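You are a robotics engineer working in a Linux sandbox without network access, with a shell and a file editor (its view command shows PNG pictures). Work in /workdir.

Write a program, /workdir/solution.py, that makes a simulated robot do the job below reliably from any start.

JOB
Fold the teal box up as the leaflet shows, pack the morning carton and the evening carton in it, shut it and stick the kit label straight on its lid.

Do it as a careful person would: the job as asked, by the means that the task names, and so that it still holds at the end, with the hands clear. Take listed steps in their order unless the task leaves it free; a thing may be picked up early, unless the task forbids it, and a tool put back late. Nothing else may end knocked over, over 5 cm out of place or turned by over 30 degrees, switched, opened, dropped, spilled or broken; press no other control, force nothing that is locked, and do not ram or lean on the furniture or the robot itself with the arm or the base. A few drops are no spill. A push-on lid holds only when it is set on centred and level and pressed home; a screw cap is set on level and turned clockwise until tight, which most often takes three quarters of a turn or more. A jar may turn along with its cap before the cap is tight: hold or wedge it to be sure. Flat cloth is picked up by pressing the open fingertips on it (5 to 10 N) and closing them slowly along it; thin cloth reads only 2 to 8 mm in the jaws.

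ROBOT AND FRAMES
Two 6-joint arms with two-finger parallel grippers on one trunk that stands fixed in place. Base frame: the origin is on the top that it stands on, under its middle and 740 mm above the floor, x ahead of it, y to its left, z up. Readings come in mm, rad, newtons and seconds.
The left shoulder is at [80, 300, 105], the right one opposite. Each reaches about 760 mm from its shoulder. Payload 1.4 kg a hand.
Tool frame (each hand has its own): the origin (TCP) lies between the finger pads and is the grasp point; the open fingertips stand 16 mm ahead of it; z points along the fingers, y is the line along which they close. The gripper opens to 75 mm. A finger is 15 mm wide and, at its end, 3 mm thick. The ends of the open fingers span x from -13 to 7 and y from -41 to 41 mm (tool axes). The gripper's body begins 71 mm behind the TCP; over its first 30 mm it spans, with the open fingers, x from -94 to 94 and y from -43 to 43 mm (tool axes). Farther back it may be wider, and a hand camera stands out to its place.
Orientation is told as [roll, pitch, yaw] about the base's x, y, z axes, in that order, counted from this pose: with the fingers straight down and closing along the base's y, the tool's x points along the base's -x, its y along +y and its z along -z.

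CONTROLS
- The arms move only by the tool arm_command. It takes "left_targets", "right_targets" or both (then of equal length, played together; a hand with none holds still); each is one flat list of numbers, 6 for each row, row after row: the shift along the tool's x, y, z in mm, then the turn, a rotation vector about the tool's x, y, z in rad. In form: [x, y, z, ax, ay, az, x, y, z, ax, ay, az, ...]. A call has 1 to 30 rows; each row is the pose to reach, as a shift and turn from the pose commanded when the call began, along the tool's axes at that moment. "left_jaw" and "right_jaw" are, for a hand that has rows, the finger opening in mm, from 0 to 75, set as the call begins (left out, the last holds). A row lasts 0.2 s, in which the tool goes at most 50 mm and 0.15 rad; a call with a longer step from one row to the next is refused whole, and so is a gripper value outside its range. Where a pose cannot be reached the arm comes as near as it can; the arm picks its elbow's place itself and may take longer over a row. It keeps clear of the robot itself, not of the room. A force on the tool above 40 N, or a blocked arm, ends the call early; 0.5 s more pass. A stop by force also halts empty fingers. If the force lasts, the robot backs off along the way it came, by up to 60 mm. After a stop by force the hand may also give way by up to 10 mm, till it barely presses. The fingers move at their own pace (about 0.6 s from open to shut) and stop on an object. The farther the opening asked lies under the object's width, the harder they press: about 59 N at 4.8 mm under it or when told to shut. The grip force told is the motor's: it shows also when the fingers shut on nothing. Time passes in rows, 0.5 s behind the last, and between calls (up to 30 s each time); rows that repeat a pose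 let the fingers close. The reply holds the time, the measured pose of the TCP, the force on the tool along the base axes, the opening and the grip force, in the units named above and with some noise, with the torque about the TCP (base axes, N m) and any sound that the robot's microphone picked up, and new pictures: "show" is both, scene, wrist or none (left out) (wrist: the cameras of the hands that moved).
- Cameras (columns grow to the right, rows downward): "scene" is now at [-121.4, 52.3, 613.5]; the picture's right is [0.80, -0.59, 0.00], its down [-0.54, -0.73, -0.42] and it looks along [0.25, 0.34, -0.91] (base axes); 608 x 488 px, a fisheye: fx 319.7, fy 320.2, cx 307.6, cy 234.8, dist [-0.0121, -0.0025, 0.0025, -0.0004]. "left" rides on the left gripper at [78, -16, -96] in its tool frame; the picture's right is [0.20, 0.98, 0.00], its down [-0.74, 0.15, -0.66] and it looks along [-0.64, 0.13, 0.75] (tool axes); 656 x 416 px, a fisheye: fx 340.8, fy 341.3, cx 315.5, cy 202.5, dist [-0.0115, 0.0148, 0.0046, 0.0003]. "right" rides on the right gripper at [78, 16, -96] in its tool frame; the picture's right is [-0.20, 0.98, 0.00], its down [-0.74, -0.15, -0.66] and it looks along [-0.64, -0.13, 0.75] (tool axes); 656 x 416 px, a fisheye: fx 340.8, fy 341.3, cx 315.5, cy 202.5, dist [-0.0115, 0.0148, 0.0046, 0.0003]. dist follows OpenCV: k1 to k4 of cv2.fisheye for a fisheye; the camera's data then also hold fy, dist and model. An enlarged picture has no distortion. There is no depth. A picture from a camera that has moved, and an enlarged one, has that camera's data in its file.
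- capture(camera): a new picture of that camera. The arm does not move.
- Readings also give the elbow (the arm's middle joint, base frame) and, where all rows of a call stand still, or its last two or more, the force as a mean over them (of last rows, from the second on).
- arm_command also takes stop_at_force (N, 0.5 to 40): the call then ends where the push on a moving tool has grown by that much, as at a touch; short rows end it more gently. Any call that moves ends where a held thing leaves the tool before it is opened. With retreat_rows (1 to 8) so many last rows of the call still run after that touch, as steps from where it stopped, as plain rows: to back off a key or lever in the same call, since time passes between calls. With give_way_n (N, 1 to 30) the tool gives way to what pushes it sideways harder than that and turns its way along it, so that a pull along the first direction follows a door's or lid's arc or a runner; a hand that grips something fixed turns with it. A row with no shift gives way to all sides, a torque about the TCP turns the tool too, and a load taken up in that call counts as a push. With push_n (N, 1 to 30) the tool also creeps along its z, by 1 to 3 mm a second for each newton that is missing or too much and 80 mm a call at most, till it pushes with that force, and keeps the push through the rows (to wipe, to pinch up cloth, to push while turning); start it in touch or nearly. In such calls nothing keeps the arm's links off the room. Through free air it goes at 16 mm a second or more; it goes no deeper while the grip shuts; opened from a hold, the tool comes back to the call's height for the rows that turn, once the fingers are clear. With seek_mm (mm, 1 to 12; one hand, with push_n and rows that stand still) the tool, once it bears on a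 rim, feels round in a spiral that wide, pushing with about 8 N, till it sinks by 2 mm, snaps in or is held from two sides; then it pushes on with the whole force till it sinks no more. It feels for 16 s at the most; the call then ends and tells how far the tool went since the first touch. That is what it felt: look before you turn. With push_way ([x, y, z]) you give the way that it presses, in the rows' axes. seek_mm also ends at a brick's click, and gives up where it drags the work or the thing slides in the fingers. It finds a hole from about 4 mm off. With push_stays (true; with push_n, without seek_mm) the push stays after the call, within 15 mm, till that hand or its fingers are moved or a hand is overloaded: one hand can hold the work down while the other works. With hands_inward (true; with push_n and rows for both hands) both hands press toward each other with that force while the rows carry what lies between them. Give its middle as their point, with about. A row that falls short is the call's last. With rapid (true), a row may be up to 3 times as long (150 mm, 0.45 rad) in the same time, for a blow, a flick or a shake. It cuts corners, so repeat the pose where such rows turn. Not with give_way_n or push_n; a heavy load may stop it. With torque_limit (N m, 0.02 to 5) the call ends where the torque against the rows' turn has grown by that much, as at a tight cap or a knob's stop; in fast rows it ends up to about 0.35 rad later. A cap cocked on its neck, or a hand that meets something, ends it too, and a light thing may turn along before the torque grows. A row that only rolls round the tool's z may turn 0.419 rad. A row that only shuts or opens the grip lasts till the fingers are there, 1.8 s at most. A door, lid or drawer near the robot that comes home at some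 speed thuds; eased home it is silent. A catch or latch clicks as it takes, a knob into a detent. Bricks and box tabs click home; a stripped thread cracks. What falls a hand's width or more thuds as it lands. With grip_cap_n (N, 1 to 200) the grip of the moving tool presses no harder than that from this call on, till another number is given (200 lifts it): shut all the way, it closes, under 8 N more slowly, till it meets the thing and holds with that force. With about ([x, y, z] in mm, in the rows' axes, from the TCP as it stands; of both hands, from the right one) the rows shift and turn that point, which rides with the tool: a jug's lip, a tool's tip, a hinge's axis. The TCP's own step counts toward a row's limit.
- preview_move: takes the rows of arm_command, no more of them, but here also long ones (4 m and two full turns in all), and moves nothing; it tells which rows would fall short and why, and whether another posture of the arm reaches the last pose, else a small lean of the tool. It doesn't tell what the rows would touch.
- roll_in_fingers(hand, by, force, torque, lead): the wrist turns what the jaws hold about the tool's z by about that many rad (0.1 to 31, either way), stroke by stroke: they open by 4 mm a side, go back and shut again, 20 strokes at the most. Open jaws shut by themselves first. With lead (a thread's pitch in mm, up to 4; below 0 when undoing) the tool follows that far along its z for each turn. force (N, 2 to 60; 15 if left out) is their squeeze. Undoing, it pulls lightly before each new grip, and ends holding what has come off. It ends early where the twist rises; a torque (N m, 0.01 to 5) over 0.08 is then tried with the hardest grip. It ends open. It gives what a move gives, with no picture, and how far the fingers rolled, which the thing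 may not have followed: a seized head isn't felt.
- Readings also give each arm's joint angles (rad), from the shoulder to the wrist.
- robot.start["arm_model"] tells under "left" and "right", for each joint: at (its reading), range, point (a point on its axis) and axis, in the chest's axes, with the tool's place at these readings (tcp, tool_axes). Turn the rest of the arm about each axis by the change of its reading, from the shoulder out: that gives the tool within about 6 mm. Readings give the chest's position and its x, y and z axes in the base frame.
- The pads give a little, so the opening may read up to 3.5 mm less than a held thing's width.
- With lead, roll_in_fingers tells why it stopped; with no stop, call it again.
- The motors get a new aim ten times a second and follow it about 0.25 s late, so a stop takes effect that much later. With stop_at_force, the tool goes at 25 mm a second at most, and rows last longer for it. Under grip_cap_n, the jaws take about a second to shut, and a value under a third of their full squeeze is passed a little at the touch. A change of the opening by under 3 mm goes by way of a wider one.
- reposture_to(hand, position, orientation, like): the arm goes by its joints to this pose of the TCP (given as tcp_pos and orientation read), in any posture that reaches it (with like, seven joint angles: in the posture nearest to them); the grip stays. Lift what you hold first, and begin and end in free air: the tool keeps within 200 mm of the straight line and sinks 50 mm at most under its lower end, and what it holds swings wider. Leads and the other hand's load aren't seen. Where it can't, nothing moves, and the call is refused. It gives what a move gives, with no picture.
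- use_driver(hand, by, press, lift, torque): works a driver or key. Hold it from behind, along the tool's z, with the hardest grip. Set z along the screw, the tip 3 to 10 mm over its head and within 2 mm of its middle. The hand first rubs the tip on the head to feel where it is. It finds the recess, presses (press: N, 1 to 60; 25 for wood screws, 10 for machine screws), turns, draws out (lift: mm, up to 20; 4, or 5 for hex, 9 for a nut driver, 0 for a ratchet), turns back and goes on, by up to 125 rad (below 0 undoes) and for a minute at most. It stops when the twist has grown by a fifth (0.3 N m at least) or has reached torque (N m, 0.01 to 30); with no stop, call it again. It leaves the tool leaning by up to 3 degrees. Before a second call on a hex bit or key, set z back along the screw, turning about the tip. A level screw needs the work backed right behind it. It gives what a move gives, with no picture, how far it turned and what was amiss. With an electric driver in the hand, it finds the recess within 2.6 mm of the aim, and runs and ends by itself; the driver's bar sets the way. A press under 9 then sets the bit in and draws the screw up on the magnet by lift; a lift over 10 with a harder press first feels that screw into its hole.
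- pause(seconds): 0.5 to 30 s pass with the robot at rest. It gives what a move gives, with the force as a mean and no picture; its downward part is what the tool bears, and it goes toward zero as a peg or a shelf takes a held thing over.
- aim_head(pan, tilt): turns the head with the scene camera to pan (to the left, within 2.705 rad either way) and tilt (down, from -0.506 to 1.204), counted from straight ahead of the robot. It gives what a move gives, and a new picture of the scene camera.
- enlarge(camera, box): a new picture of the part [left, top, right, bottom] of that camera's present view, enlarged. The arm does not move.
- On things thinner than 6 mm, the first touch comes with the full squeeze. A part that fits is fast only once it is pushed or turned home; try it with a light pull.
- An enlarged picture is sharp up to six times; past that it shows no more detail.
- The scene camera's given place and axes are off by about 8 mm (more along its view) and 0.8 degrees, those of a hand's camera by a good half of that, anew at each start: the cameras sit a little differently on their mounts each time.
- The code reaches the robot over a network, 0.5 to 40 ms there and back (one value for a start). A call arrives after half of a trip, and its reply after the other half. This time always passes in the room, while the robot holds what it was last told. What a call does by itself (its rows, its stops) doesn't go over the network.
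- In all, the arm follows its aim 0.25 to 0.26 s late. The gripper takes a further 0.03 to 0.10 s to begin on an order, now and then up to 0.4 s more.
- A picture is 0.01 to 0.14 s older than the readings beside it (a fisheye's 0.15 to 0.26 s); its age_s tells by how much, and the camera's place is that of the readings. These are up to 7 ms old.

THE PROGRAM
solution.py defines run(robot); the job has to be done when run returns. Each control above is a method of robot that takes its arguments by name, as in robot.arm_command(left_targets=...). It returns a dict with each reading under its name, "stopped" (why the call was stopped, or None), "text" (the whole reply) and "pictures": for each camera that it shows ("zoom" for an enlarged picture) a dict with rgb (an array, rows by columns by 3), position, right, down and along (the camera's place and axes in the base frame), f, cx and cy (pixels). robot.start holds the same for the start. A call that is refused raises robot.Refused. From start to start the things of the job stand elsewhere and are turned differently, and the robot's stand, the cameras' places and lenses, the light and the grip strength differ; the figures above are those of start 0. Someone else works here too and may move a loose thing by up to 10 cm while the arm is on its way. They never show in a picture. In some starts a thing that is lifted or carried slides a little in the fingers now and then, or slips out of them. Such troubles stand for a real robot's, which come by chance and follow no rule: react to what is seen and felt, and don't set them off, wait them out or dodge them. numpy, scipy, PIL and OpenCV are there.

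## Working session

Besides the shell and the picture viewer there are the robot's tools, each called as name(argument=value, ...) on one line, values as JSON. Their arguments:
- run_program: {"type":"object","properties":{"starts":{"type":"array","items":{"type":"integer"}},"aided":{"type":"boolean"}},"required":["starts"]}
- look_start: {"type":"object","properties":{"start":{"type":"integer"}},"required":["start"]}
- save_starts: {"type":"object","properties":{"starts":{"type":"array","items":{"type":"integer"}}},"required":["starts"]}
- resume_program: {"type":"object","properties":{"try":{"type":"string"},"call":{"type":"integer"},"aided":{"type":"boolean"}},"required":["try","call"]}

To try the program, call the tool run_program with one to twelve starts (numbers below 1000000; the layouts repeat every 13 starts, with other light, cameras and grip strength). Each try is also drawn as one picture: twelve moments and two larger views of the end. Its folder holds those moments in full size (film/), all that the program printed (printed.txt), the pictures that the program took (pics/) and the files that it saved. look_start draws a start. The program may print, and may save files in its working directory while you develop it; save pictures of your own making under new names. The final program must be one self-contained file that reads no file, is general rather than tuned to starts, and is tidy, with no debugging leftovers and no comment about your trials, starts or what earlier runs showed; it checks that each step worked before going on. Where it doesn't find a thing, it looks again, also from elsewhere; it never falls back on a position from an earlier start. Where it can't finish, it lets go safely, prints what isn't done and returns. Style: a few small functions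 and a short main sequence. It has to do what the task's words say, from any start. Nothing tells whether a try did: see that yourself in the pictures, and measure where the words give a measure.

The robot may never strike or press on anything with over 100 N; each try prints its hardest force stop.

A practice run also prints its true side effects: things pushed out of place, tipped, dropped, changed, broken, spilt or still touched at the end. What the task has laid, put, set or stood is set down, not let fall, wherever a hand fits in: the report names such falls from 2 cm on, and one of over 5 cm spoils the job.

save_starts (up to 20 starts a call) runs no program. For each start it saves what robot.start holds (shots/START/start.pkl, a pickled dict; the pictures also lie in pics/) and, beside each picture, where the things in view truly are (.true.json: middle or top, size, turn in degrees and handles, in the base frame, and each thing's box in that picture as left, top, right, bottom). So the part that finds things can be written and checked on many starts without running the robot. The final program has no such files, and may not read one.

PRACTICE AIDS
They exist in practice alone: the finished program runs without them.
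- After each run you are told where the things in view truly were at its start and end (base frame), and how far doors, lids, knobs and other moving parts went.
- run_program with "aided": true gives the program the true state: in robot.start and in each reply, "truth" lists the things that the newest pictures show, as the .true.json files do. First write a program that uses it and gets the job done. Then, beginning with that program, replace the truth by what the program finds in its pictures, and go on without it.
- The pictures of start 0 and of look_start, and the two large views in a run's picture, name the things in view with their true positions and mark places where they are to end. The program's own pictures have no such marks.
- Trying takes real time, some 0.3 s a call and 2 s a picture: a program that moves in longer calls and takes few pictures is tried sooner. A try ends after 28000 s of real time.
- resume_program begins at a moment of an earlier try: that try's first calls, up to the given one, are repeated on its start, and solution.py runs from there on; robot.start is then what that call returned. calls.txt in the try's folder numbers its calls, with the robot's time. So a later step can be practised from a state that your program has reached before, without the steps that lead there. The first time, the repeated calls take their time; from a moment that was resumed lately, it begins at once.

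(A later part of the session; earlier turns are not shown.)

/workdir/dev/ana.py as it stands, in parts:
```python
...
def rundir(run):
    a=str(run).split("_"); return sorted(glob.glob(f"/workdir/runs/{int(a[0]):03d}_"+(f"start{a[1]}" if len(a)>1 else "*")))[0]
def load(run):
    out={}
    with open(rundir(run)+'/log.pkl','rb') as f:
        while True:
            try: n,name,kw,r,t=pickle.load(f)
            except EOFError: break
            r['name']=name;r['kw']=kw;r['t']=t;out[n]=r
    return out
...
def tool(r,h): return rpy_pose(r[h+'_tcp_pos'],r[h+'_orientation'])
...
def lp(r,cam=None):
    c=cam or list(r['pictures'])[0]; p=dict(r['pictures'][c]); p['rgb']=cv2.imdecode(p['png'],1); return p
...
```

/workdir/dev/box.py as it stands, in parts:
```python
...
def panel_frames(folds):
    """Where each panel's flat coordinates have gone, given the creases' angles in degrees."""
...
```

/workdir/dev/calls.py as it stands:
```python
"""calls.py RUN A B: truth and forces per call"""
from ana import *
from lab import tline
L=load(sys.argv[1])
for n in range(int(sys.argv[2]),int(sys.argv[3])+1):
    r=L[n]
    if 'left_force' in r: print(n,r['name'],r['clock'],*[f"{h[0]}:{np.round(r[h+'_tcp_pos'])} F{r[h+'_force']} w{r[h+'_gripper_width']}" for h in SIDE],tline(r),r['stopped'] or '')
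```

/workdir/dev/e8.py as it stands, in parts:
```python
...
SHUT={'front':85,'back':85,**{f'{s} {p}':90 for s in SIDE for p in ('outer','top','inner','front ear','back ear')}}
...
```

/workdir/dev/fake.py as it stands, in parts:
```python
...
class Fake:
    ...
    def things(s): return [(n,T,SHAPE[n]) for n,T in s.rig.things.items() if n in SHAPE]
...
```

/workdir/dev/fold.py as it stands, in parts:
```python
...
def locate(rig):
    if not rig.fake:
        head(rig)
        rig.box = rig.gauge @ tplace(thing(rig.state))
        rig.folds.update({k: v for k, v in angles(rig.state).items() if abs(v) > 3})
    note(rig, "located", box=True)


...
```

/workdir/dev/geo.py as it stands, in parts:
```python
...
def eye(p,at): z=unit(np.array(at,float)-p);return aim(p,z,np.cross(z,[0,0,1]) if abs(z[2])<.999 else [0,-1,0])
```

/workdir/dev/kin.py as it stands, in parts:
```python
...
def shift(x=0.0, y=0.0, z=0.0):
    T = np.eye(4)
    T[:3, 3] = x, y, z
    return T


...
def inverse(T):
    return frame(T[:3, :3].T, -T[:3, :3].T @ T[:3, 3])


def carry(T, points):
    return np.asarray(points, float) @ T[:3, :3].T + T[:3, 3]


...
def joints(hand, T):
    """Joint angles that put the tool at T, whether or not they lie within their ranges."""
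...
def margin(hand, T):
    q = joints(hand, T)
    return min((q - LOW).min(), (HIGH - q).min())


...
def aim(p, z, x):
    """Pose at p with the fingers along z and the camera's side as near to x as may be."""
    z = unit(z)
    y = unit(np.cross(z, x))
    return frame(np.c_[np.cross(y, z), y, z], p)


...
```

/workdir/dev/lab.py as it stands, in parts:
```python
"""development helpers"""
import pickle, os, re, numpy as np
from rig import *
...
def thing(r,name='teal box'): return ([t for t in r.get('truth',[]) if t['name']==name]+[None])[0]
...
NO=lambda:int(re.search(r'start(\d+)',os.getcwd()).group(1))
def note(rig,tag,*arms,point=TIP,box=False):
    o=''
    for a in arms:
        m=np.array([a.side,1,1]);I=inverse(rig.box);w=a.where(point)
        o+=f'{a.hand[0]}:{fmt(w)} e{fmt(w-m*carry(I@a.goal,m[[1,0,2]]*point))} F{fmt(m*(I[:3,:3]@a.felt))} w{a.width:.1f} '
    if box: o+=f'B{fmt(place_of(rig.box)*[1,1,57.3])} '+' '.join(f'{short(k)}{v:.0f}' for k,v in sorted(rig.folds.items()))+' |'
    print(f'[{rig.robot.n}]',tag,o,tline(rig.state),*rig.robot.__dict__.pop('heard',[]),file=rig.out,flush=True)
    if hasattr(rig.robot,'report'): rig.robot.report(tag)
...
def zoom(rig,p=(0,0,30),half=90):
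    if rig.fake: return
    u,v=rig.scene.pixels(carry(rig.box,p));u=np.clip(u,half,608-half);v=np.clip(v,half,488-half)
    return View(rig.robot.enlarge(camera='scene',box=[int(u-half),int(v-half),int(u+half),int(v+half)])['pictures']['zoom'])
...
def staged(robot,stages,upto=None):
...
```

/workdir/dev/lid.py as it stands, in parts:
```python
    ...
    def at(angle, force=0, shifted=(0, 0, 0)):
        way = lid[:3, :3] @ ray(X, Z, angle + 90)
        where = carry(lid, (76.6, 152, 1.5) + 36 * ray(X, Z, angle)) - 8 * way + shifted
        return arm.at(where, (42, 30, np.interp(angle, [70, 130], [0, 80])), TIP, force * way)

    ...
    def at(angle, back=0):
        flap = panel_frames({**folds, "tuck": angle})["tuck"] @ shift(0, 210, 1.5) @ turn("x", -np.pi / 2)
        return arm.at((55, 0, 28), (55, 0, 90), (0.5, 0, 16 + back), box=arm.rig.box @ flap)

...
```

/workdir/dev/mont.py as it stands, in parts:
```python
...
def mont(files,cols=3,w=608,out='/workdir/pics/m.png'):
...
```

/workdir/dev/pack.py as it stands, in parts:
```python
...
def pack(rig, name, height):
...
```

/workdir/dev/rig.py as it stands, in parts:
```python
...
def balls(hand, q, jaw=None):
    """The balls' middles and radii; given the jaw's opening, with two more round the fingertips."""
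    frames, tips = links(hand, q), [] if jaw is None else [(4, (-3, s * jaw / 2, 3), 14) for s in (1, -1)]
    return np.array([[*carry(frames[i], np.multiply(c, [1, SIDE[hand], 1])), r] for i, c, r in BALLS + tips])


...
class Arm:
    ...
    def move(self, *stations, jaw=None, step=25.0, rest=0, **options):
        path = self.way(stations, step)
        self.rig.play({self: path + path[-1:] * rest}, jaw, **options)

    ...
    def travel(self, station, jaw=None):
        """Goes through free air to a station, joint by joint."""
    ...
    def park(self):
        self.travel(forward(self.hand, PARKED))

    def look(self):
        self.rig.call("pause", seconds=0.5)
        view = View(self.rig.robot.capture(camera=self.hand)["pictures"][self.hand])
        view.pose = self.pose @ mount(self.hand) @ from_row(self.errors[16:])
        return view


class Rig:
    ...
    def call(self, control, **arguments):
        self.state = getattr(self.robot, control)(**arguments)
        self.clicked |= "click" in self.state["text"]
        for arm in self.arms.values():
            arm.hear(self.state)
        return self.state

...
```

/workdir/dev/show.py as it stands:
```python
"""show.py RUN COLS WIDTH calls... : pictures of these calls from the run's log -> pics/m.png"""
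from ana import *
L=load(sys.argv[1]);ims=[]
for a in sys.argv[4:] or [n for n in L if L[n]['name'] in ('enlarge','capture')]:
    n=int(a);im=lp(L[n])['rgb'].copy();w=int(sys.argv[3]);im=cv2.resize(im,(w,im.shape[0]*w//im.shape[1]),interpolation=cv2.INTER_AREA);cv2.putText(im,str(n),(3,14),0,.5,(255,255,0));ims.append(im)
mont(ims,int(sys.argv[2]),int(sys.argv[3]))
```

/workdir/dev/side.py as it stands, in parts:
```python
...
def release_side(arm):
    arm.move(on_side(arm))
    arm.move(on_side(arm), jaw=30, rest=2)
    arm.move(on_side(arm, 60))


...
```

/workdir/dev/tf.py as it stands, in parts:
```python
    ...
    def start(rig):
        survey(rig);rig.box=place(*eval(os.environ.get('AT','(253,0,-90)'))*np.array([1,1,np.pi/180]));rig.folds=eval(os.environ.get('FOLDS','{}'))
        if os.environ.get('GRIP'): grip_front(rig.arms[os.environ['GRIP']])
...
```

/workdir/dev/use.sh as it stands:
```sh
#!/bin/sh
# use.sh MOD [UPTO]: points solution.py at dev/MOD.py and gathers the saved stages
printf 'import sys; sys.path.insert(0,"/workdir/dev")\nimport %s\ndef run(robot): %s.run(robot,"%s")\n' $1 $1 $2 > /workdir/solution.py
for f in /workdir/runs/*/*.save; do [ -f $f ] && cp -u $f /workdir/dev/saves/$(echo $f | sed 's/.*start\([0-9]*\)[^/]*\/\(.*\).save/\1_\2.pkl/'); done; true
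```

```bash
cd /workdir; cat runs/052*/out.txt | sed 's/ [lr][BF]E[0-9]*//g; s/ [lr][IO][0-9]*//g'; cd dev; python3 show.py 52 3 500
```

```text
=== call 336 t=759.5 next: fail
[337] grasp 17  box[262,-59,2]-101/0 B85 F84 lT93 rT93
[341] taken r:(452.2 71.7 2.7) e(-0.3 -2.4 -2.3) F(0.0 0.2 1.5) w43.6  box[262,-59,2]-101/0 lT93 rT93
[345] put r:(-14.4 2.8 8.1) e(0.1 -2.2 0.1) F(0.3 0.3 -2.5) w43.4  box[262,-59,1]-101/0 B85 F84 lT93 rT93
[350] located B(263.4 -62.1 -101.6) B85 F84 lT90 rT93 | box[262,-59,2]-101/0 B85 F84 rT93
[351] grasp 19  box[262,-59,2]-101/0 B85 F84 rT93
[354] taken r:(259.8 60.3 4.5) e(-1.0 -2.2 -0.5) F(0.3 0.2 0.4) w43.4  box[262,-59,2]-101/0 B85 F84 rT93
[357] put r:(-14.8 4.5 24.7) e(-0.3 -0.5 -0.3) F(-0.1 0.2 -2.0) w43.4  box[262,-59,2]-101/0 B85 F84 lT93 rT93
[362] located B(263.4 -62.1 -101.6) B85 F84 lT90 rT93 | box[262,-59,2]-101/0 B85 rT93
[([264.0, -61.0, 12.0], -100.0, 0), ([265.0, -60.0, 29.0], -100.0, 0)]
=== call 363 t=835.3 next: wing1
[367] clamped l:(85.4 12.3 26.6) e(0.4 0.3 0.6) F(0.2 0.5 -8.1) w9.0  box[263,-58,2]-101/0 B85 F84 lT93 rT93
[370] wing 39 r:(111.2 44.2 103.4) e(1.5 0.2 0.4) F(-2.5 -0.6 -1.0) w0.0  box[263,-57,3]-101/1 lT93 rT92 rW30
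[371] wing 90 r:(85.2 27.6 104.3) e(1.6 3.8 -0.7) F(-1.2 -1.1 0.8) w0.0  box[263,-57,3]-101/1 lT93 rT92 rW75
[372] wing 142 r:(58.1 32.6 101.1) e(7.2 3.5 -2.7) F(-2.0 0.4 0.2) w0.0  box[263,-57,3]-100/1 lT93 rT92 rW134
[375] released  box[264,-57,2]-100/0 B87 F84 lT93 rT92 rW77
[381] located B(249.4 -57.0 -100.6) B87 F85 lT90 rT92 rW77 | box[248,-54,2]-100/0 B87 rT92 rW77
=== call 381 t=876.3 next: wing2
[385] clamped r:(85.9 -2.7 27.2) e(0.9 2.3 1.2) F(0.1 0.0 -7.8) w9.0  box[247,-55,2]-100/0 B87 F84 lT92 rT93 rW77
[388] wing 39 l:(111.9 40.9 98.1) e(2.3 -0.1 -4.7) F(-1.3 -1.2 0.3) w0.3  box[247,-54,3]-99/1 F84 lT92 lW31 rT93 rW77
[389] wing 90 l:(85.3 22.6 105.5) e(3.9 0.4 -1.7) F(-2.6 0.2 -0.3) w0.3  box[247,-54,3]-99/1 F84 lT92 lW79 rT93 rW77
[390] wing 142 l:(59.2 33.9 103.0) e(9.2 5.7 -2.6) F(-1.8 -0.2 0.5) w0.3  box[247,-55,3]-99/1 lT92 lW144 rT93 rW77
[393] released  box[247,-55,2]-100/0 B87 F84 lT92 lW83 rT93 rW77
=== call 393 t=910.5 next: tuck
[396] pinched l:(54.4 62.5 188.6) e(-0.6 0.3 0.9) F(-0.3 0.0 -0.8) w2.4  box[247,-55,2]-100/0 B87 F84 lT92 lW83 lid-2 rT93 rW77
[398] turned l:(52.3 29.7 152.3) e(-2.7 -3.1 -4.1) F(-0.4 1.4 -0.0) w2.4  box[248,-55,2]-100/0 B87 F84 lT92 lW83 lid2 rT93 rW77 tuck98
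[403] released  box[248,-55,2]-100/0 B87 F84 lT92 lW83 rT93 rW77 tuck57
[405] located B(249.4 -58.0 -100.6) B87 F84 lT92 lW84 rT93 rW77 tuck57 | box[248,-55,2]-100/0 B87 F84 lT92 rT93 rW77 tuck57
=== call 406 t=950.1 next: shut
```

View /workdir/pics/m.png

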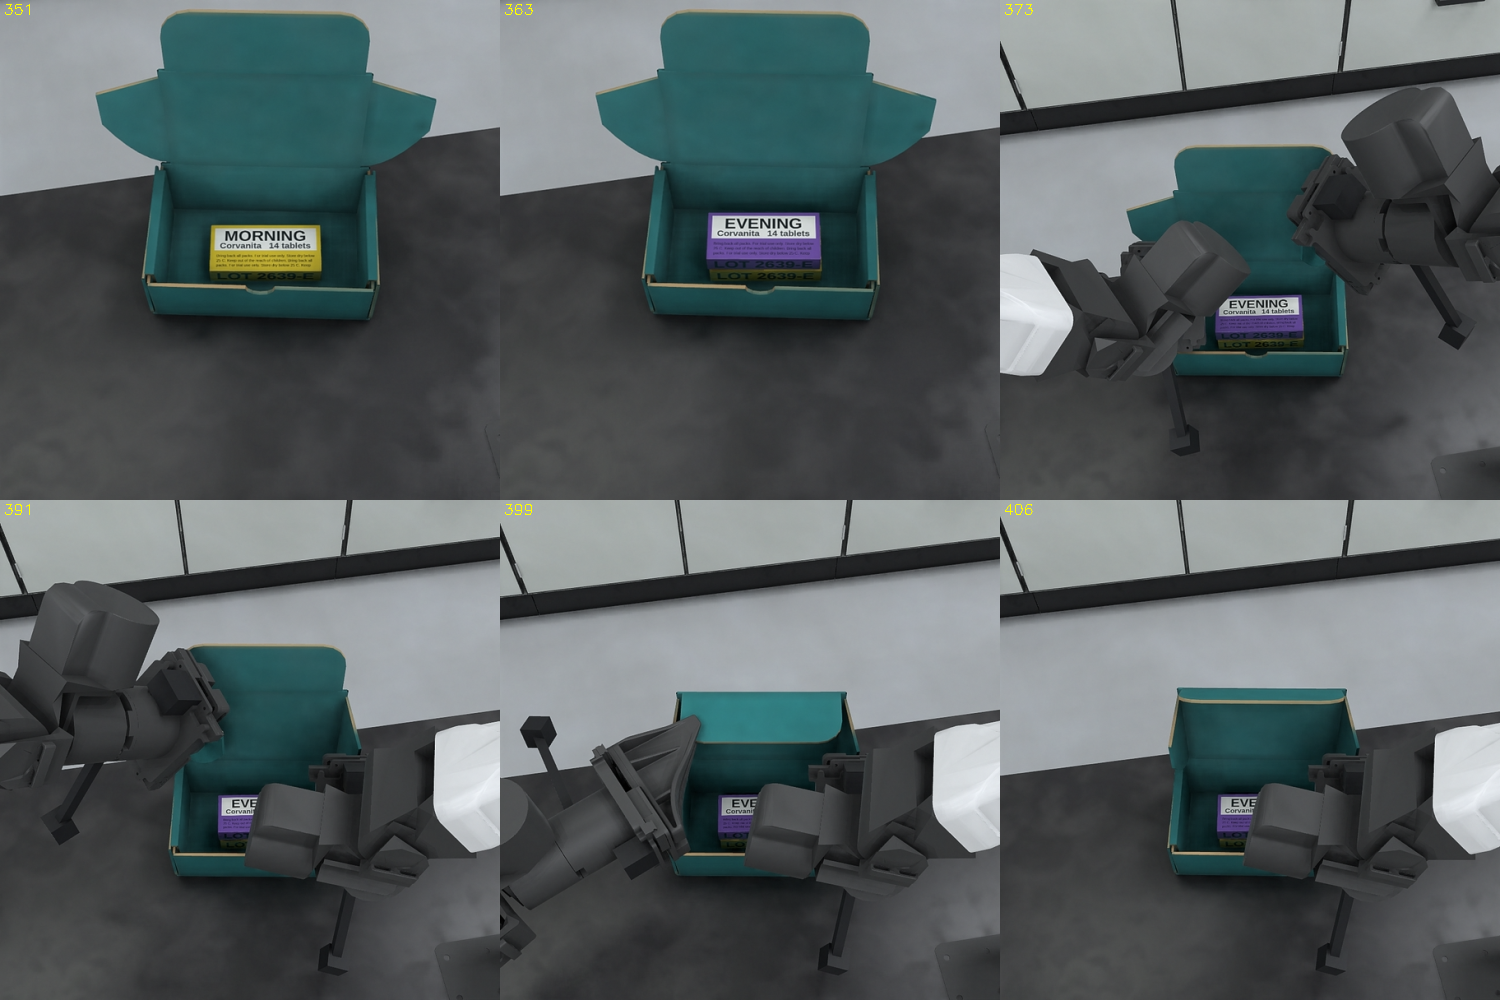

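```bash
cd /workdir/dev; python3 calls.py 52 375 381 | sed 's/ [lr][BF]E[0-9]*//g; s/ [lr][IO][0-9]*//g'; python3 - <<'EOF'
from ana import *
L=load(52);N=sorted(L)
c=L[N[0]]['clock']
o=[]
for a,b in zip(N,N[1:]):
    c2=L[b].get('clock',c);o.append(f"{b}{L[b]['name'][0]} {c2-c:.0f}/{L[b]['t']-L[a]['t']:.0f}");c=c2
print(*o,sep=' | ')
EOF
```

```text
375 arm_command 865.6 l:[281.  32.  31.] F[1.0, 1.0, 8.7] w9.0 r:[ 259. -196.  140.] F[0.1, 2.7, -2.7] w0.0 box[264,-57,2]-100/0 B87 F84 lT93 rT92 rW77 
376 arm_command 868.0 l:[281.  32.  31.] F[0.2, 1.3, 9.5] w9.0 r:[ 330. -378.  225.] F[-3.1, 1.6, -4.9] w0.0 box[264,-57,2]-100/0 B87 F84 lT93 rT92 
377 arm_command 869.5 l:[267.  34.  34.] F[2.6, -5.6, -2.4] w9.0 r:[ 330. -379.  226.] F[-1.3, 0.9, -3.1] w0.0 box[248,-54,2]-100/0 B87 F84 lT93 rT92 
378 arm_command 871.3 l:[267.  35.  33.] F[0.1, 0.6, -0.4] w29.8 r:[ 330. -378.  226.] F[-1.1, 0.8, -2.6] w0.0 box[248,-54,2]-100/0 B87 F84 lT92 rT92 
379 arm_command 872.4 l:[269.  34.  96.] F[0.0, 2.3, -2.6] w29.8 r:[ 330. -379.  226.] F[-2.6, 1.1, -2.6] w0.0 box[248,-54,2]-100/0 B87 F84 lT92 rT92 rW77 
380 arm_command 875.3 l:[320. 386. 220.] F[0.5, -0.5, -2.6] w29.8 r:[ 330. -379.  226.] F[-1.6, 2.1, -1.9] w0.0 box[248,-54,2]-100/0 B87 rT92 rW77 
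381 aim_head 876.3 l:[320. 386. 220.] F[1.5, -0.8, -1.9] w29.8 r:[ 330. -379.  226.] F[-1.3, 1.1, -2.5] w0.0 box[248,-54,2]-100/0 B87 rT92 rW77 
337a 2/3 | 338a 8/12 | 339a 1/2 | 340a 2/2 | 341a 3/5 | 342a 1/3 | 343a 8/16 | 344a 4/7 | 345a 3/7 | 346a 1/3 | 347a 2/2 | 348a 7/13 | 349a 1/2 | 350a 1/4 | 351e 0/3 | 352a 4/7 | 353a 2/3 | 354a 3/5 | 355a 1/3 | 356a 7/13 | 357a 3/6 | 358a 1/2 | 359a 2/2 | 360a 7/10 | 361a 1/1 | 362a 1/4 | 363e 0/2 | 364a 4/6 | 365a 2/2 | 366a 2/6 | 367a 1/4 | 368a 2/7 | 369a 2/4 | 370a 1/5 | 371a 2/5 | 372a 3/10 | 373e 0/3 | 374p 6/12 | 375a 5/16 | 376a 2/6 | 377a 2/3 | 378a 2/3 | 379a 1/1 | 380a 3/3 | 381a 1/7 | 382a 7/8 | 383a 2/2 | 384a 3/4 | 385a 1/3 | 386a 3/8 | 387a 1/3 | 388a 2/5 | 389a 2/6 | 390a 3/9 | 391e 0/3 | 392p 6/13 | 393a 5/11 | 394a 4/9 | 395a 1/3 | 396a 4/7 | 397a 7/18 | 398a 3/12 | 399e 0/3 | 400p 8/19 | 401a 4/16 | 402a 1/4 | 403a 1/2 | 404a 6/17 | 405a 1/7 | 406e 0/3
```

```bash
cd /workdir
cd dev; cat >> lid.py <<'EOF'


def on_rim(arm, above=0, force=0):
    return arm.at((84.5, -12, 62 + above), (60, 25, 0), (3, -2, 16), -force * Z)


def shut_lid(arm, holder):
    """One open finger bends the tuck flap under and draws the lid down by it, then the other one takes the lid over."""
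    folds, jaw, lag = arm.rig.folds, 45, np.zeros(3)

    def on_tuck(lid, tuck, force=0, pull=0, shifted=(0, 0, 0)):
        flap = panel_frames({**folds, "lid": lid, "tuck": tuck})["tuck"]
        return arm.at(carry(flap, (0, 242, 0)) + shifted, (35, 30, 90), (5.8, -jaw / 2, 16), flap[:3, :3] @ (0, pull, force))

    def on_lid(height, lean, force):
        return arm.at((0, -5, height), (35, lean, 90), (5.8, jaw / 2, 16), -force * Z)

    holder.travel(on_rim(holder, 30), jaw=1)
    holder.move(on_rim(holder, 8), on_rim(holder), on_rim(holder, force=12), step=6)
    note(arm.rig, "holding", holder, point=(3, -2, 16))  # dev
    lid, tuck = folds.get("lid", 0), folds["tuck"]
    arm.travel(on_tuck(lid, tuck, shifted=25 * Z), jaw=jaw)
    arm.move(on_tuck(lid, tuck), *[on_tuck(lid, angle, 1 + (angle - tuck) / 25) for angle in np.linspace(tuck, 100, 8)], step=10)
    note(arm.rig, "bent", arm, point=(5.8, -jaw / 2, 16))  # dev
    lag = arm.lag(on_tuck(lid, 100))
    for angles in np.array_split(np.linspace(lid + 4, 72, 16), 4):
        arm.move(*[on_tuck(angle, 100 + angle / 7, 2.8, 0.9, lag) for angle in angles])
        lag = np.clip(lag + arm.lag(on_tuck(angles[-1], 100 + angles[-1] / 7)), -10, 10)
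        folds.update(lid=angles[-1], tuck=100 + angles[-1] / 7)  # dev
        note(arm.rig, f"drawn {angles[-1]:.0f} {lag}", arm, point=(5.8, -jaw / 2, 16))  # dev
    zoom(arm.rig)  # dev
    folds.update(lid=93, tuck=90)
    arm.move(on_lid(84, 26, 1), on_lid(63, -3, 3), on_lid(62, -3, 6), step=5)
    note(arm.rig, "shut", arm, point=(5.8, jaw / 2, 16))  # dev
    arm.rig.call("pause", seconds=10)
    note(arm.rig, "held", arm, point=(5.8, jaw / 2, 16))  # dev
    arm.move(on_lid(63, -3, 0), on_lid(110, -3, 0), step=10)
    holder.move(on_rim(holder), on_rim(holder, 30))
    note(arm.rig, "released")  # dev
EOF
cat > e9.py <<'EOF'
from e8 import *
def shut(rig):
    arm,holder=rig.arms['left'],rig.arms['right']
    if rig.fake: rig.folds.update(SHUT,tuck=57);rig.folds.update({'left wing':88,'right wing':88})
    else: release_side(holder)
    shut_lid(arm,holder);arm.park();holder.park();locate(rig);zoom(rig)
def run(robot,upto=None): staged(robot,[('shut',shut),('label',0)],upto)
EOF
BOX=1 AT='(249,-58,-100.6)' TF=e9:shut DRAW='bent,drawn 72,drawn 36,shut' python3 fake.py tf 10
```

```text
10 [6] holding: LIMIT right J3 0.045
10 [8] bent: Lf+/tuck -3.1
10 [16] released: LIMIT right J3 0.045
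10 calls 18 time 55 box [249.  -58.   -1.8]
```

View /workdir/pics/m.png

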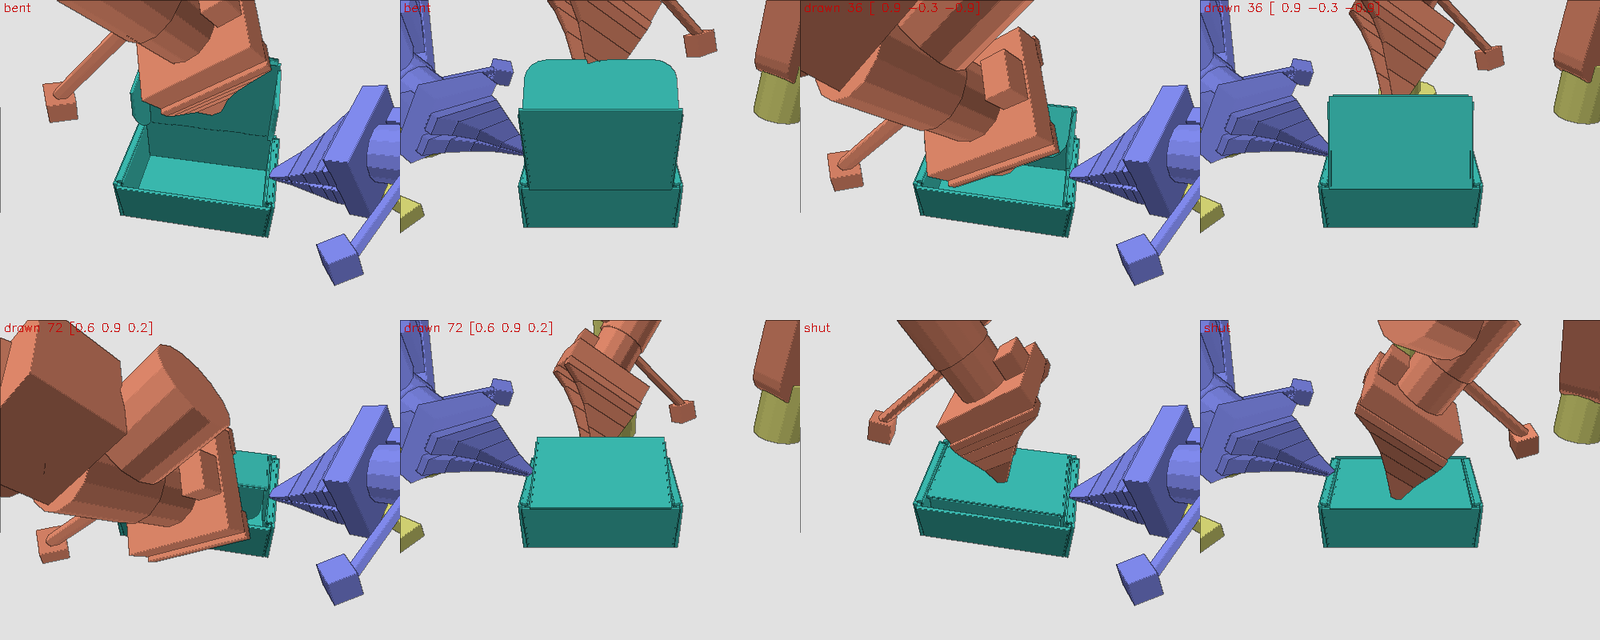

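```bash
cd /workdir/dev; sed -i 's/(5.8, -jaw \/ 2, 16)/FRONTF/g; s/(5.8, jaw \/ 2, 16)/(5.8, -jaw \/ 2, 16)/g; s/FRONTF/(5.8, jaw \/ 2, 16)/g' lid.py; BOX=1 AT='(249,-58,-100.6)' TF=e9:shut python3 fake.py tf 10; cd ..; sh dev/use.sh e9 label
```

```text
10 [6] holding: LIMIT right J3 0.045
10 [8] bent: Lf-/tuck 1.5
10 [9] drawn 18 [ 0.9 -0.9 -1.3]: Lf+/tuck -5.5
10 [11] drawn 54 [ 0.8  0.3 -0.4]: Lf+/tuck -2.9
10 [12] drawn 72 [0.5 0.9 0.2]: Lf+/lid -13, Lf+/tuck -5.2
10 [16] released: LIMIT right J3 0.045
10 calls 18 time 51 box [249.  -58.   -1.8]
```

resume_program(try="052_start10", call=406, aided=true)

```text
start 10: the program crashed; ended at 950 s after 0 calls; force stops 0; side effects: tk box right side is still touched; tk box right inner is still touched; tk box front is still touched; picture: runs/053_start10/film.png
truly, at the start (base frame, mm): teal box middle [262.0, -20.0, 2.0], turned 93.0 degrees; morning carton middle [205.0, -449.0, 9.0], turned 78.0 degrees; teal box inside top [258.0, -20.0, 3.0], turned 93.0 degrees; evening carton middle [261.0, -321.0, 9.0], turned 141.0 degrees; kit label middle [266.0, 375.0, 75.0], turned 127.0 degrees; label feeder middle [234.0, 351.0, 38.0], turned 127.0 degrees; teal box left inner wall middle [273.0, -202.0, 2.0], turned to -0.0 degrees (shut 90.0, open 0.0); teal box left wall top middle [271.0, -170.0, 2.0], turned to -0.0 degrees (shut 90.0, open 0.0); teal box left front ear middle [348.0, -122.0, 2.0], turned to -0.0 degrees (shut 90.0, open 0.0); teal box right inner wall middle [251.0, 163.0, 2.0], turned to -0.0 degrees (shut 90.0, open 0.0); teal box left outer wall middle [269.0, -138.0, 2.0], turned to -0.0 degrees (shut 90.0, open 0.0); teal box right front ear middle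 [335.0, 92.0, 2.0], turned to -0.0 degrees (shut 90.0, open 0.0); teal box right wall top middle [253.0, 131.0, 2.0], turned to -0.0 degrees (shut 90.0, open 0.0); teal box right outer wall middle [255.0, 98.0, 2.0], turned to -0.0 degrees (shut 90.0, open 0.0); teal box left back ear middle [189.0, -132.0, 2.0], turned to 0.0 degrees (shut 90.0, open 0.0); teal box front wall middle [342.0, -15.0, 2.0], turned to 0.0 degrees (shut 90.0, open 0.0)
truly, at the end (base frame, mm): teal box middle [248.0, -55.0, 2.0], turned -100.0 degrees; morning carton middle [250.0, -58.0, 12.0], turned -98.0 degrees; evening carton middle [252.0, -56.0, 29.0], turned -98.0 degrees; kit label middle [266.0, 375.0, 75.0], turned 127.0 degrees; teal box right outer wall middle [233.0, -142.0, 31.0], turned to 89.8 degrees (shut 90.0, open 0.0); teal box right lid wing middle [271.0, -142.0, 112.0], turned to 77.0 degrees (shut 90.0, open 0.0); teal box front wall middle [194.0, -46.0, 31.0], turned to 84.1 degrees (shut 90.0, open 0.0); teal box back wall middle [300.0, -64.0, 31.0], turned to 86.6 degrees (shut 90.0, open 0.0); teal box lid middle [305.0, -65.0, 110.0], turned to -0.2 degrees (shut 90.0, open 0.0); teal box left inner wall middle [262.0, 25.0, 32.0], turned to 87.5 degrees (shut 90.0, open 0.0); teal box left front ear middle [231.0, 34.0, 32.0], turned to 89.4 degrees (shut 90.0, open 0.0); teal box tuck flap middle [288.0, -62.0, 175.0], turned to 56.7 degrees (shut 90.0, open 0.0); teal box left wall top middle [262.0, 29.0, 60.0], turned to 91.8 degrees (shut 90.0, open 0.0); teal box left outer wall middle [263.0, 32.0, 31.0], turned to 89.5 degrees (shut 90.0, open 0.0); teal box left lid wing middle [298.0, 17.0, 112.0], turned to 83.0 degrees (shut 90.0, open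 0.0); label feeder middle [234.0, 351.0, 38.0], turned 127.0 degrees
truly, parts that move: teal box left inner wall turns from 90 (shut) to 0 (open) degrees: -0 at the start, -0 to 87.5 on the way, 87.5 at the end; teal box left wall top turns from 90 (shut) to 0 (open) degrees: -0 at the start, -0 to 93.4 on the way, 91.8 at the end; teal box left front ear turns from 90 (shut) to 0 (open) degrees: -0 at the start, -0 to 89.4 on the way, 89.4 at the end; teal box right inner wall turns from 90 (shut) to 0 (open) degrees: -0 at the start, -0 to 87.9 on the way, 87.8 at the end; teal box left outer wall turns from 90 (shut) to 0 (open) degrees: -0 at the start, -0 to 89.5 on the way, 89.5 at the end; teal box right front ear turns from 90 (shut) to 0 (open) degrees: -0 at the start, -0 to -0 on the way, -0 at the end; teal box right wall top turns from 90 (shut) to 0 (open) degrees: -0 at the start, -0 to 92.8 on the way, 92.7 at the end; teal box right outer wall turns from 90 (shut) to 0 (open) degrees: -0 at the start, -0 to 90.3 on the way, 89.8 at the end
Traceback (most recent call last):
  File "solution.py", line 3, in run
    def run(robot): e9.run(robot,"label")
                    ~~~~~~^^^^^^^^^^^^^^^
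  File "/workdir/dev/e9.py", line 7, in run
    def run(robot,upto=None): staged(robot,[('shut',shut),('label',0)],upto)
                              ~~~~~~^^^^^^^^^^^^^^^^^^^^^^^^^^^^^^^^^^^^^^^^
  File "/workdir/dev/lab.py", line 62, in staged
    rig=Lab(robot);names=[n for n,_ in stages];first=names.index(rig.stage) if rig.stage else 0
  File "/workdir/dev/lab.py", line 53, in __init__
    d=pickle.load(open(f'/workdir/dev/saves/{NO()}_{robot.start["clock"]:.1f}.pkl','rb'));s.robot.n=d.pop('n')
                  ~~~~^^^^^^^^^^^^^^^^^^^^^^^^^^^^^^^^^^^^^^^^^^^^^^^^^^^^^^^^^^^^^^^^^^
FileNotFoundError: [Errno 2] No such file or directory: '/workdir/dev/saves/10_950.2.pkl'
```

```bash
cd /workdir; cat runs/053*/out.txt | sed 's/ [lr][BF]E[0-9]*//g; s/ [lr][IO][0-9]*//g'; cd dev; python3 show.py 53 3 500
```

```text
Traceback (most recent call last):
    fh = fp.fileno()
         ^^^^^^^^^
AttributeError: '_idat' object has no attribute 'fileno'

During handling of the above exception, another exception occurred:

Traceback (most recent call last):
  File "/workdir/dev/show.py", line 6, in <module>
    mont(ims,int(sys.argv[2]),int(sys.argv[3]))
    ~~~~^^^^^^^^^^^^^^^^^^^^^^^^^^^^^^^^^^^^^^^
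  File "/workdir/dev/mont.py", line 15, in mont
    W.save(out)
    ~~~~~~^^^^^
ValueError: cannot write empty image
```

View /workdir/pics/m.png

```bash
cd /workdir/dev; python3 - <<'EOF'
s=open('lab.py').read()
s=s.replace("""d=pickle.load(open(f'/workdir/dev/saves/{NO()}_{robot.start["clock"]:.1f}.pkl','rb'))""","""d=pickle.load(open(min(glob.glob(f'/workdir/dev/saves/{NO()}_*.pkl'),key=lambda f:abs(float(f.split('_')[-1][:-4])-robot.start['clock'])),'rb'))""").replace("import pickle, os, re,","import pickle, os, re, glob,")
open('lab.py','w').write(s)
EOF
cat >> e9.py <<'EOF'
def wz(rig,p,half=45): zoom(rig,carry(inverse(rig.box),p),half)
def label(rig):
    arm=rig.arms['left'];Lb=getattr(rig,'gauge',np.eye(4))@rig.things['feeder']@shift(y=-40,z=75)
    opts=[Lb@aim([0,-33,-3],-Z,s*Y)@shift(z=-16) for s in (1,-1)]
    take=max(opts,key=lambda T:margin('left',T));print([margin('left',T) for T in opts],file=rig.out)
    arm.travel(shift(z=35)@take,jaw=75)
    if not rig.fake: arm.look()
    arm.move(shift(z=8)@take,take,step=6,rest=1);note(rig,'down',arm)
    arm.move(take,jaw=0,grip_cap_n=7,rest=8);note(rig,'pinched',arm)
    if not rig.fake: arm.look()
    for dz,dy in ((8,0),(25,5),(50,15)):
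        arm.move(shift(z=dz)@shift(*dy*Lb[:3,1])@take,step=4,rest=2);note(rig,f'lifted {dz}',arm)
        if not rig.fake: print(thing(rig.state,'kit label'),file=rig.out);wz(rig,Lb[:3,3]);arm.look()
def run(robot,upto=None): staged(robot,[('shut',shut),('label',label),('lay',0)],upto)
EOF
BOX=1 AT='(249,-58,-100.6)' TF=e9:label python3 fake.py tf 10; cat /tmp/fake_start10/out.txt | tail -7; cd ..; sh dev/use.sh e9 lay
```

```text
10 calls 10 time 20 box [249.  -58.   -1.8]
[4] survey B(262.0 -20.0 93.0)  | 
[np.float64(0.3628214807511665), np.float64(-0.7705780712511001)]
[6] down l:(452.7 -41.0 72.0) e(-0.0 -0.0 0.0) F(0.0 0.0 -0.0) w75.0  
[7] pinched l:(452.7 -41.0 72.0) e(0.0 0.0 -0.0) F(0.0 0.0 0.0) w0.0  
[8] lifted 8 l:(452.7 -41.0 80.0) e(0.0 0.0 0.0) F(0.0 0.0 0.0) w0.0  
[9] lifted 25 l:(449.0 -44.4 97.0) e(-0.0 0.0 0.0) F(0.0 -0.0 0.0) w0.0  
[10] lifted 50 l:(441.7 -51.1 122.0) e(0.0 0.0 0.0) F(-0.0 0.0 -0.0) w0.0  
```

resume_program(try="052_start10", call=406, aided=true)

```text
start 10: the program ran to its end; ended at 964 s after 5 calls; force stops 0; side effects: tk box right roll is still touched; picture: runs/054_start10/film.png
truly, at the start (base frame, mm): teal box middle [262.0, -20.0, 2.0], turned 93.0 degrees; morning carton middle [205.0, -449.0, 9.0], turned 78.0 degrees; teal box inside top [258.0, -20.0, 3.0], turned 93.0 degrees; evening carton middle [261.0, -321.0, 9.0], turned 141.0 degrees; kit label middle [266.0, 375.0, 75.0], turned 127.0 degrees; label feeder middle [234.0, 351.0, 38.0], turned 127.0 degrees; teal box left inner wall middle [273.0, -202.0, 2.0], turned to -0.0 degrees (shut 90.0, open 0.0); teal box left wall top middle [271.0, -170.0, 2.0], turned to -0.0 degrees (shut 90.0, open 0.0); teal box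 left front ear middle [348.0, -122.0, 2.0], turned to -0.0 degrees (shut 90.0, open 0.0); teal box right inner wall middle [251.0, 163.0, 2.0], turned to -0.0 degrees (shut 90.0, open 0.0); teal box left outer wall middle [269.0, -138.0, 2.0], turned to -0.0 degrees (shut 90.0, open 0.0); teal box right front ear middle [335.0, 92.0, 2.0], turned to -0.0 degrees (shut 90.0, open 0.0); teal box right wall top middle [253.0, 131.0, 2.0], turned to -0.0 degrees (shut 90.0, open 0.0); teal box right outer wall middle [255.0, 98.0, 2.0], turned to -0.0 degrees (shut 90.0, open 0.0); teal box left back ear middle [189.0, -132.0, 2.0], turned to 0.0 degrees (shut 90.0, open 0.0); teal box front wall middle [342.0, -15.0, 2.0], turned to 0.0 degrees (shut 90.0, open 0.0)
truly, at the end (base frame, mm): teal box middle [248.0, -55.0, 2.0], turned -100.0 degrees; morning carton middle [250.0, -57.0, 12.0], turned -98.0 degrees; teal box inside top [252.0, -56.0, 3.0], turned -100.0 degrees; evening carton middle [252.0, -56.0, 29.0], turned -98.0 degrees; kit label middle [266.0, 375.0, 75.0], turned 127.0 degrees; teal box right wall top middle [233.0, -139.0, 60.0], turned to 91.5 degrees (shut 90.0, open 0.0); teal box right front ear middle [202.0, -134.0, 32.0], turned to 89.4 degrees (shut 90.0, open 0.0); teal box right outer wall middle [233.0, -142.0, 31.0], turned to 89.5 degrees (shut 90.0, open 0.0); teal box right inner wall middle [234.0, -135.0, 32.0], turned to 87.8 degrees (shut 90.0, open 0.0); teal box right lid wing middle [271.0, -142.0, 112.0], turned to 77.0 degrees (shut 90.0, open 0.0); teal box front wall middle [194.0, -46.0, 31.0], turned to 84.1 degrees (shut 90.0, open 0.0); teal box back wall middle [300.0, -64.0, 31.0], turned to 86.6 degrees (shut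 90.0, open 0.0); teal box lid middle [305.0, -65.0, 110.0], turned to -0.2 degrees (shut 90.0, open 0.0); teal box tuck flap middle [288.0, -62.0, 175.0], turned to 56.7 degrees (shut 90.0, open 0.0); teal box left wall top middle [262.0, 29.0, 60.0], turned to 91.8 degrees (shut 90.0, open 0.0); teal box left inner wall middle [261.0, 25.0, 32.0], turned to 87.5 degrees (shut 90.0, open 0.0)
truly, parts that move: teal box left inner wall turns from 90 (shut) to 0 (open) degrees: -0 at the start, -0 to 87.5 on the way, 87.5 at the end; teal box left wall top turns from 90 (shut) to 0 (open) degrees: -0 at the start, -0 to 91.8 on the way, 91.8 at the end; teal box left front ear turns from 90 (shut) to 0 (open) degrees: -0 at the start, -0 to 89.4 on the way, 89.4 at the end; teal box right inner wall turns from 90 (shut) to 0 (open) degrees: -0 at the start, -0 to 87.8 on the way, 87.8 at the end; teal box left outer wall turns from 90 (shut) to 0 (open) degrees: -0 at the start, -0 to 89.5 on the way, 89.5 at the end; teal box right front ear turns from 90 (shut) to 0 (open) degrees: -0 at the start, -0 to 89.4 on the way, 89.4 at the end; teal box right wall top turns from 90 (shut) to 0 (open) degrees: -0 at the start, -0 to 91.5 on the way, 91.5 at the end; teal box right outer wall turns from 90 (shut) to 0 (open) degrees: -0 at the start, -0 to 89.8 on the way, 89.5 at the end
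```

```bash
cd /workdir; cat runs/054*/out.txt | sed 's/ [lr][BF]E[0-9]*//g; s/ [lr][IO][0-9]*//g'; cd dev; python3 show.py 54 4 450
```

```text
=== call 406 t=950.2 next: shut
FAILED Trouble('a pose was out of reach') ['shut:6', 'shut_lid:66', 'move:139', 'play:236']
[411] then l:(450.0 0.3 208.1) e(0.0 0.0 0.0) F(-0.0 0.0 0.0) w14.1 r:(85.4 -12.1 59.7) e(0.0 0.0 0.0) F(0.0 0.0 0.0) w0.0  box[248,-55,2]-100/0 B87 F84 lT92 lW83 rW77 tuck57 <411:right hand out of reach, approached as far as the arm can: row 11 (row 11: the arm would meet the robot's body>
=== call 411 t=963.7 next: failTraceback (most recent call last):
    fh = fp.fileno()
         ^^^^^^^^^
AttributeError: '_idat' object has no attribute 'fileno'

During handling of the above exception, another exception occurred:

Traceback (most recent call last):
  File "/workdir/dev/show.py", line 6, in <module>
    mont(ims,int(sys.argv[2]),int(sys.argv[3]))
    ~~~~^^^^^^^^^^^^^^^^^^^^^^^^^^^^^^^^^^^^^^^
  File "/workdir/dev/mont.py", line 15, in mont
    W.save(out)
    ~~~~~~^^^^^
ValueError: cannot write empty image
```

View /workdir/pics/m.png

```bash
cd /workdir/dev; sed -i 's/(60, 25, 0), (3, -2, 16)/(45, 10, 0), (3, -2, 16)/' lid.py; python3 - <<'EOF'
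from ana import *
from rig import *
L=load(54);print(L[411]['text'][:600]); r=L[411];q=joints('right',tool(r,'right'));print(q);b=balls('right',q)
print(np.round(np.c_[b,np.hypot(b[:,0]-60,b[:,1]+300)-b[:,3],np.hypot(b[:,0],b[:,1])-b[:,3]]))
EOF
cd ..; sh dev/use.sh e9 lay
```

```text
clock: 963.7
left_tcp_pos: [323.0, 386.6, 217.0]
left_orientation: [0.021, -0.553, 0.279]
left_force: [-2.1, -0.3, -1.7]
left_wrist_torque: [0.02, -0.02, -0.02]
left_gripper_width: 14.1
left_gripper_force: 0.1
left_joint angles: [-0.311, -0.267, 0.0, 1.735, 1.121, 1.574, -0.028]
left_elbow: [12.8, 288.3, 359.2]
right_tcp_pos: [212.3, -148.8, 71.9]
right_orientation: [1.086, -0.209, -0.534]
right_force: [-1.7, 0.4, 7.6]
right_wrist_torque: [0.1, -0.02, -0.07]
right_gripper_width: 0.0
right_gripper_force: 1.8
right_joint angles: [0.108, -1.04, 0.0, 3.0, 0.253, 0.864, 0.881]
right_elbow: [-145.6,
[ 0.11 -1.04  3.    0.25  0.86  0.88]
[[ 213. -178.   88.   26.  169.  251.]
 [ 161. -289.  157.   44.   57.  287.]
 [ 198. -285.  206.   44.   94.  303.]
 [ 126. -293.  208.   50.   16.  269.]
 [  83. -174.  119.   21.  108.  171.]
 [ 188. -253.  133.   36.  100.  279.]
 [ 240. -227.  143.   29.  165.  301.]
 [ 236. -252.  100.   29.  153.  316.]
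 [ 184. -195.  130.   29.  134.  239.]
 [ 180. -219.   86.   29.  116.  255.]
 [ -68. -314.  272.   40.   89.  281.]
 [ -27. -309.  255.   40.   47.  271.]
 [  14. -305.  238.   40.    6.  265.]
 [  56. -300.  220.   40.  -36.  266.]
 [-146. -322.  239.   55.  152.  299.]
 [ -96. -317.  209.   42.  115.  289.]]
```

resume_program(try="052_start10", call=406, aided=true)

```text
start 10: the program ran to its end; ended at 1016 s after 28 calls; force stops 0; side effects: tk morning on the floor; tk evening on the floor; tk label is still touched; picture: runs/055_start10/film.png
truly, at the start (base frame, mm): teal box middle [262.0, -20.0, 2.0], turned 93.0 degrees; morning carton middle [205.0, -449.0, 9.0], turned 78.0 degrees; teal box inside top [258.0, -20.0, 3.0], turned 93.0 degrees; evening carton middle [261.0, -321.0, 9.0], turned 141.0 degrees; kit label middle [266.0, 375.0, 75.0], turned 127.0 degrees; label feeder middle [234.0, 351.0, 38.0], turned 127.0 degrees; teal box left inner wall middle [273.0, -202.0, 2.0], turned to -0.0 degrees (shut 90.0, open 0.0); teal box left wall top middle [271.0, -170.0, 2.0], turned to -0.0 degrees (shut 90.0, open 0.0); teal box left front ear middle [348.0, -122.0, 2.0], turned to -0.0 degrees (shut 90.0, open 0.0); teal box right inner wall middle [251.0, 163.0, 2.0], turned to -0.0 degrees (shut 90.0, open 0.0); teal box left outer wall middle [269.0, -138.0, 2.0], turned to -0.0 degrees (shut 90.0, open 0.0); teal box right front ear middle [335.0, 92.0, 2.0], turned to -0.0 degrees (shut 90.0, open 0.0); teal box right wall top middle [253.0, 131.0, 2.0], turned to -0.0 degrees (shut 90.0, open 0.0); teal box right outer wall middle [255.0, 98.0, 2.0], turned to -0.0 degrees (shut 90.0, open 0.0); teal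 box left back ear middle [189.0, -132.0, 2.0], turned to 0.0 degrees (shut 90.0, open 0.0); teal box front wall middle [342.0, -15.0, 2.0], turned to 0.0 degrees (shut 90.0, open 0.0)
truly, at the end (base frame, mm): teal box middle [532.0, 289.0, -663.0], turned 158.0 degrees; morning carton middle [579.0, 327.0, -731.0], turned 157.0 degrees; evening carton middle [606.0, 393.0, -719.0], turned 158.0 degrees; kit label middle [266.0, 374.0, 78.0], turned 127.0 degrees; label feeder middle [234.0, 351.0, 38.0], turned 127.0 degrees
truly, parts that move: teal box left inner wall turns from 90 (shut) to 0 (open) degrees: -0 at the start, -0 to 87.6 on the way, 87.6 at the end; teal box left wall top turns from 90 (shut) to 0 (open) degrees: -0 at the start, -0 to 91.8 on the way, 91.7 at the end; teal box left front ear turns from 90 (shut) to 0 (open) degrees: -0 at the start, -0 to 89.4 on the way, 89.4 at the end; teal box right inner wall turns from 90 (shut) to 0 (open) degrees: -0 at the start, -0 to 86.2 on the way, 84.9 at the end; teal box left outer wall turns from 90 (shut) to 0 (open) degrees: -0 at the start, -0 to 89.5 on the way, 89.5 at the end; teal box right front ear turns from 90 (shut) to 0 (open) degrees: -0 at the start, -0 to 89.8 on the way, 89.4 at the end; teal box right wall top turns from 90 (shut) to 0 (open) degrees: -0 at the start, -0 to 94.4 on the way, 94.4 at the end; teal box right outer wall turns from 90 (shut) to 0 (open) degrees: -0 at the start, -0 to 90 on the way, 89.6 at the end
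```

```bash
cd /workdir; cat runs/055*/out.txt | sed 's/ [lr][BF]E[0-9]*//g; s/ [lr][IO][0-9]*//g'; cd dev; python3 show.py 55 4 450 2>/dev/null
```

```text
=== call 406 t=950.2 next: shut
[411] holding r:(82.0 -14.0 62.4) e(-2.5 -2.0 0.4) F(-0.3 -0.3 -11.9) w0.0  box[248,-55,2]-100/0 B87 F84 lT92 lW83 rW77 tuck57
[413] bent l:(-1.6 30.1 164.0) e(-1.6 1.1 6.5) F(-0.5 1.0 -3.8) w45.1  box[248,-55,2]-100/0 B87 F84 lT92 lW83 lid5 rW77 tuck84
[414] drawn 18 [  5.5  -8.5 -10. ] l:(-1.4 6.0 153.1) e(-4.4 7.3 13.3) F(-0.4 0.3 -4.0) w45.1  box[248,-55,2]-100/0 B91 F84 lT92 lW83 lid13 rW77 tuck93
[415] drawn 36 [  9.4 -10.  -10. ] l:(-2.2 -8.9 142.7) e(-7.7 20.6 30.8) F(-0.5 -0.6 -4.9) w45.0  box[248,-55,2]-100/0 B91 F84 lT92 lW83 lid23 rW77 tuck99
[416] drawn 54 [ 10. -10. -10.] l:(-3.1 -18.2 123.8) e(-12.5 26.9 39.3) F(-2.3 1.7 -8.2) w45.7  box[248,-55,2]-100/0 B91 F84 lT92 lW83 lid24 rW77 tuck113
[417] drawn 72 [ 10. -10. -10.] l:(-8.4 -6.1 117.3) e(-18.4 43.7 62.5) F(-3.3 1.1 -9.6) w45.9  box[248,-55,2]-100/0 B91 F84 lT92 lW83 lid24 rW77 tuck132
[419] shut l:(-17.1 38.3 96.3) e(-17.1 43.3 34.3) F(0.2 -4.2 -7.5) w45.5  box[248,-55,2]-100/0 B91 F85 lT92 lW83 lid23 rT94 rW77 tuck135
[420] held l:(-17.1 38.0 96.2) e(-17.1 43.0 34.2) F(0.0 -4.1 -7.7) w45.8  box[248,-55,2]-100/0 B91 F85 lT92 lW83 lid23 rT94 rW77 tuck135
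[422] released  box[207,-45,2]-86/0 B91 F85 lT92 lW83 lid10 rT94 rW78 tuck135
[425] located B(397.1 305.5 20.4) B91 F85 lT92 lW83 lid9 rT94 rW77 tuck144 | box[392,310,134]21/42 B91 F85 lT92 lW83 lid9 rT94 rW77 tuck144
=== call 426 t=1004.3 next: label
[np.float64(0.361139239603929), np.float64(-0.7582348564853039)]
[430] down l:(63.8 114.0 71.2) e(0.7 -0.8 -0.8) F(-0.3 0.2 0.7) w74.5  box[532,289,-663]158/116  <427:heard: thud, thud>
[431] pinched l:(62.6 112.2 70.4) e(-0.5 -2.6 -1.6) F(-0.2 0.6 1.1) w60.2  box[532,289,-663]158/116 
FAILED Slip('stopped in row 4 (left hand): the held thing left the tool; the commanded pose is now the measured one') ['label:19', 'move:139', 'play:236']
[434] then l:(62.3 114.1 78.0) e(0.0 0.0 0.0) F(-0.0 0.0 0.0) w50.3 r:(-301.1 -622.9 209.6) e(0.0 0.0 0.0) F(0.0 0.0 0.0) w0.0  box[532,289,-663]158/116  <434:stopped in row 4 (left hand): the held thing left the tool; the commanded pose is now the measured one>
=== call 434 t=1015.7 next: fail
```

```bash
cd /workdir/dev; python3 - <<'EOF'
from ana import *
L=load(55);ims=[lp(L[n])['rgb'] for n in L if L[n]['name'] in ('enlarge','capture')]
ims=[ims[0],ims[2],ims[3][60:300,150:500]]
mont(ims+[np.array(Image.open(rundir(55)+'/film.png').convert('RGB'))[-420:]],2,800)
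EOF
```

```text
(no output)
```

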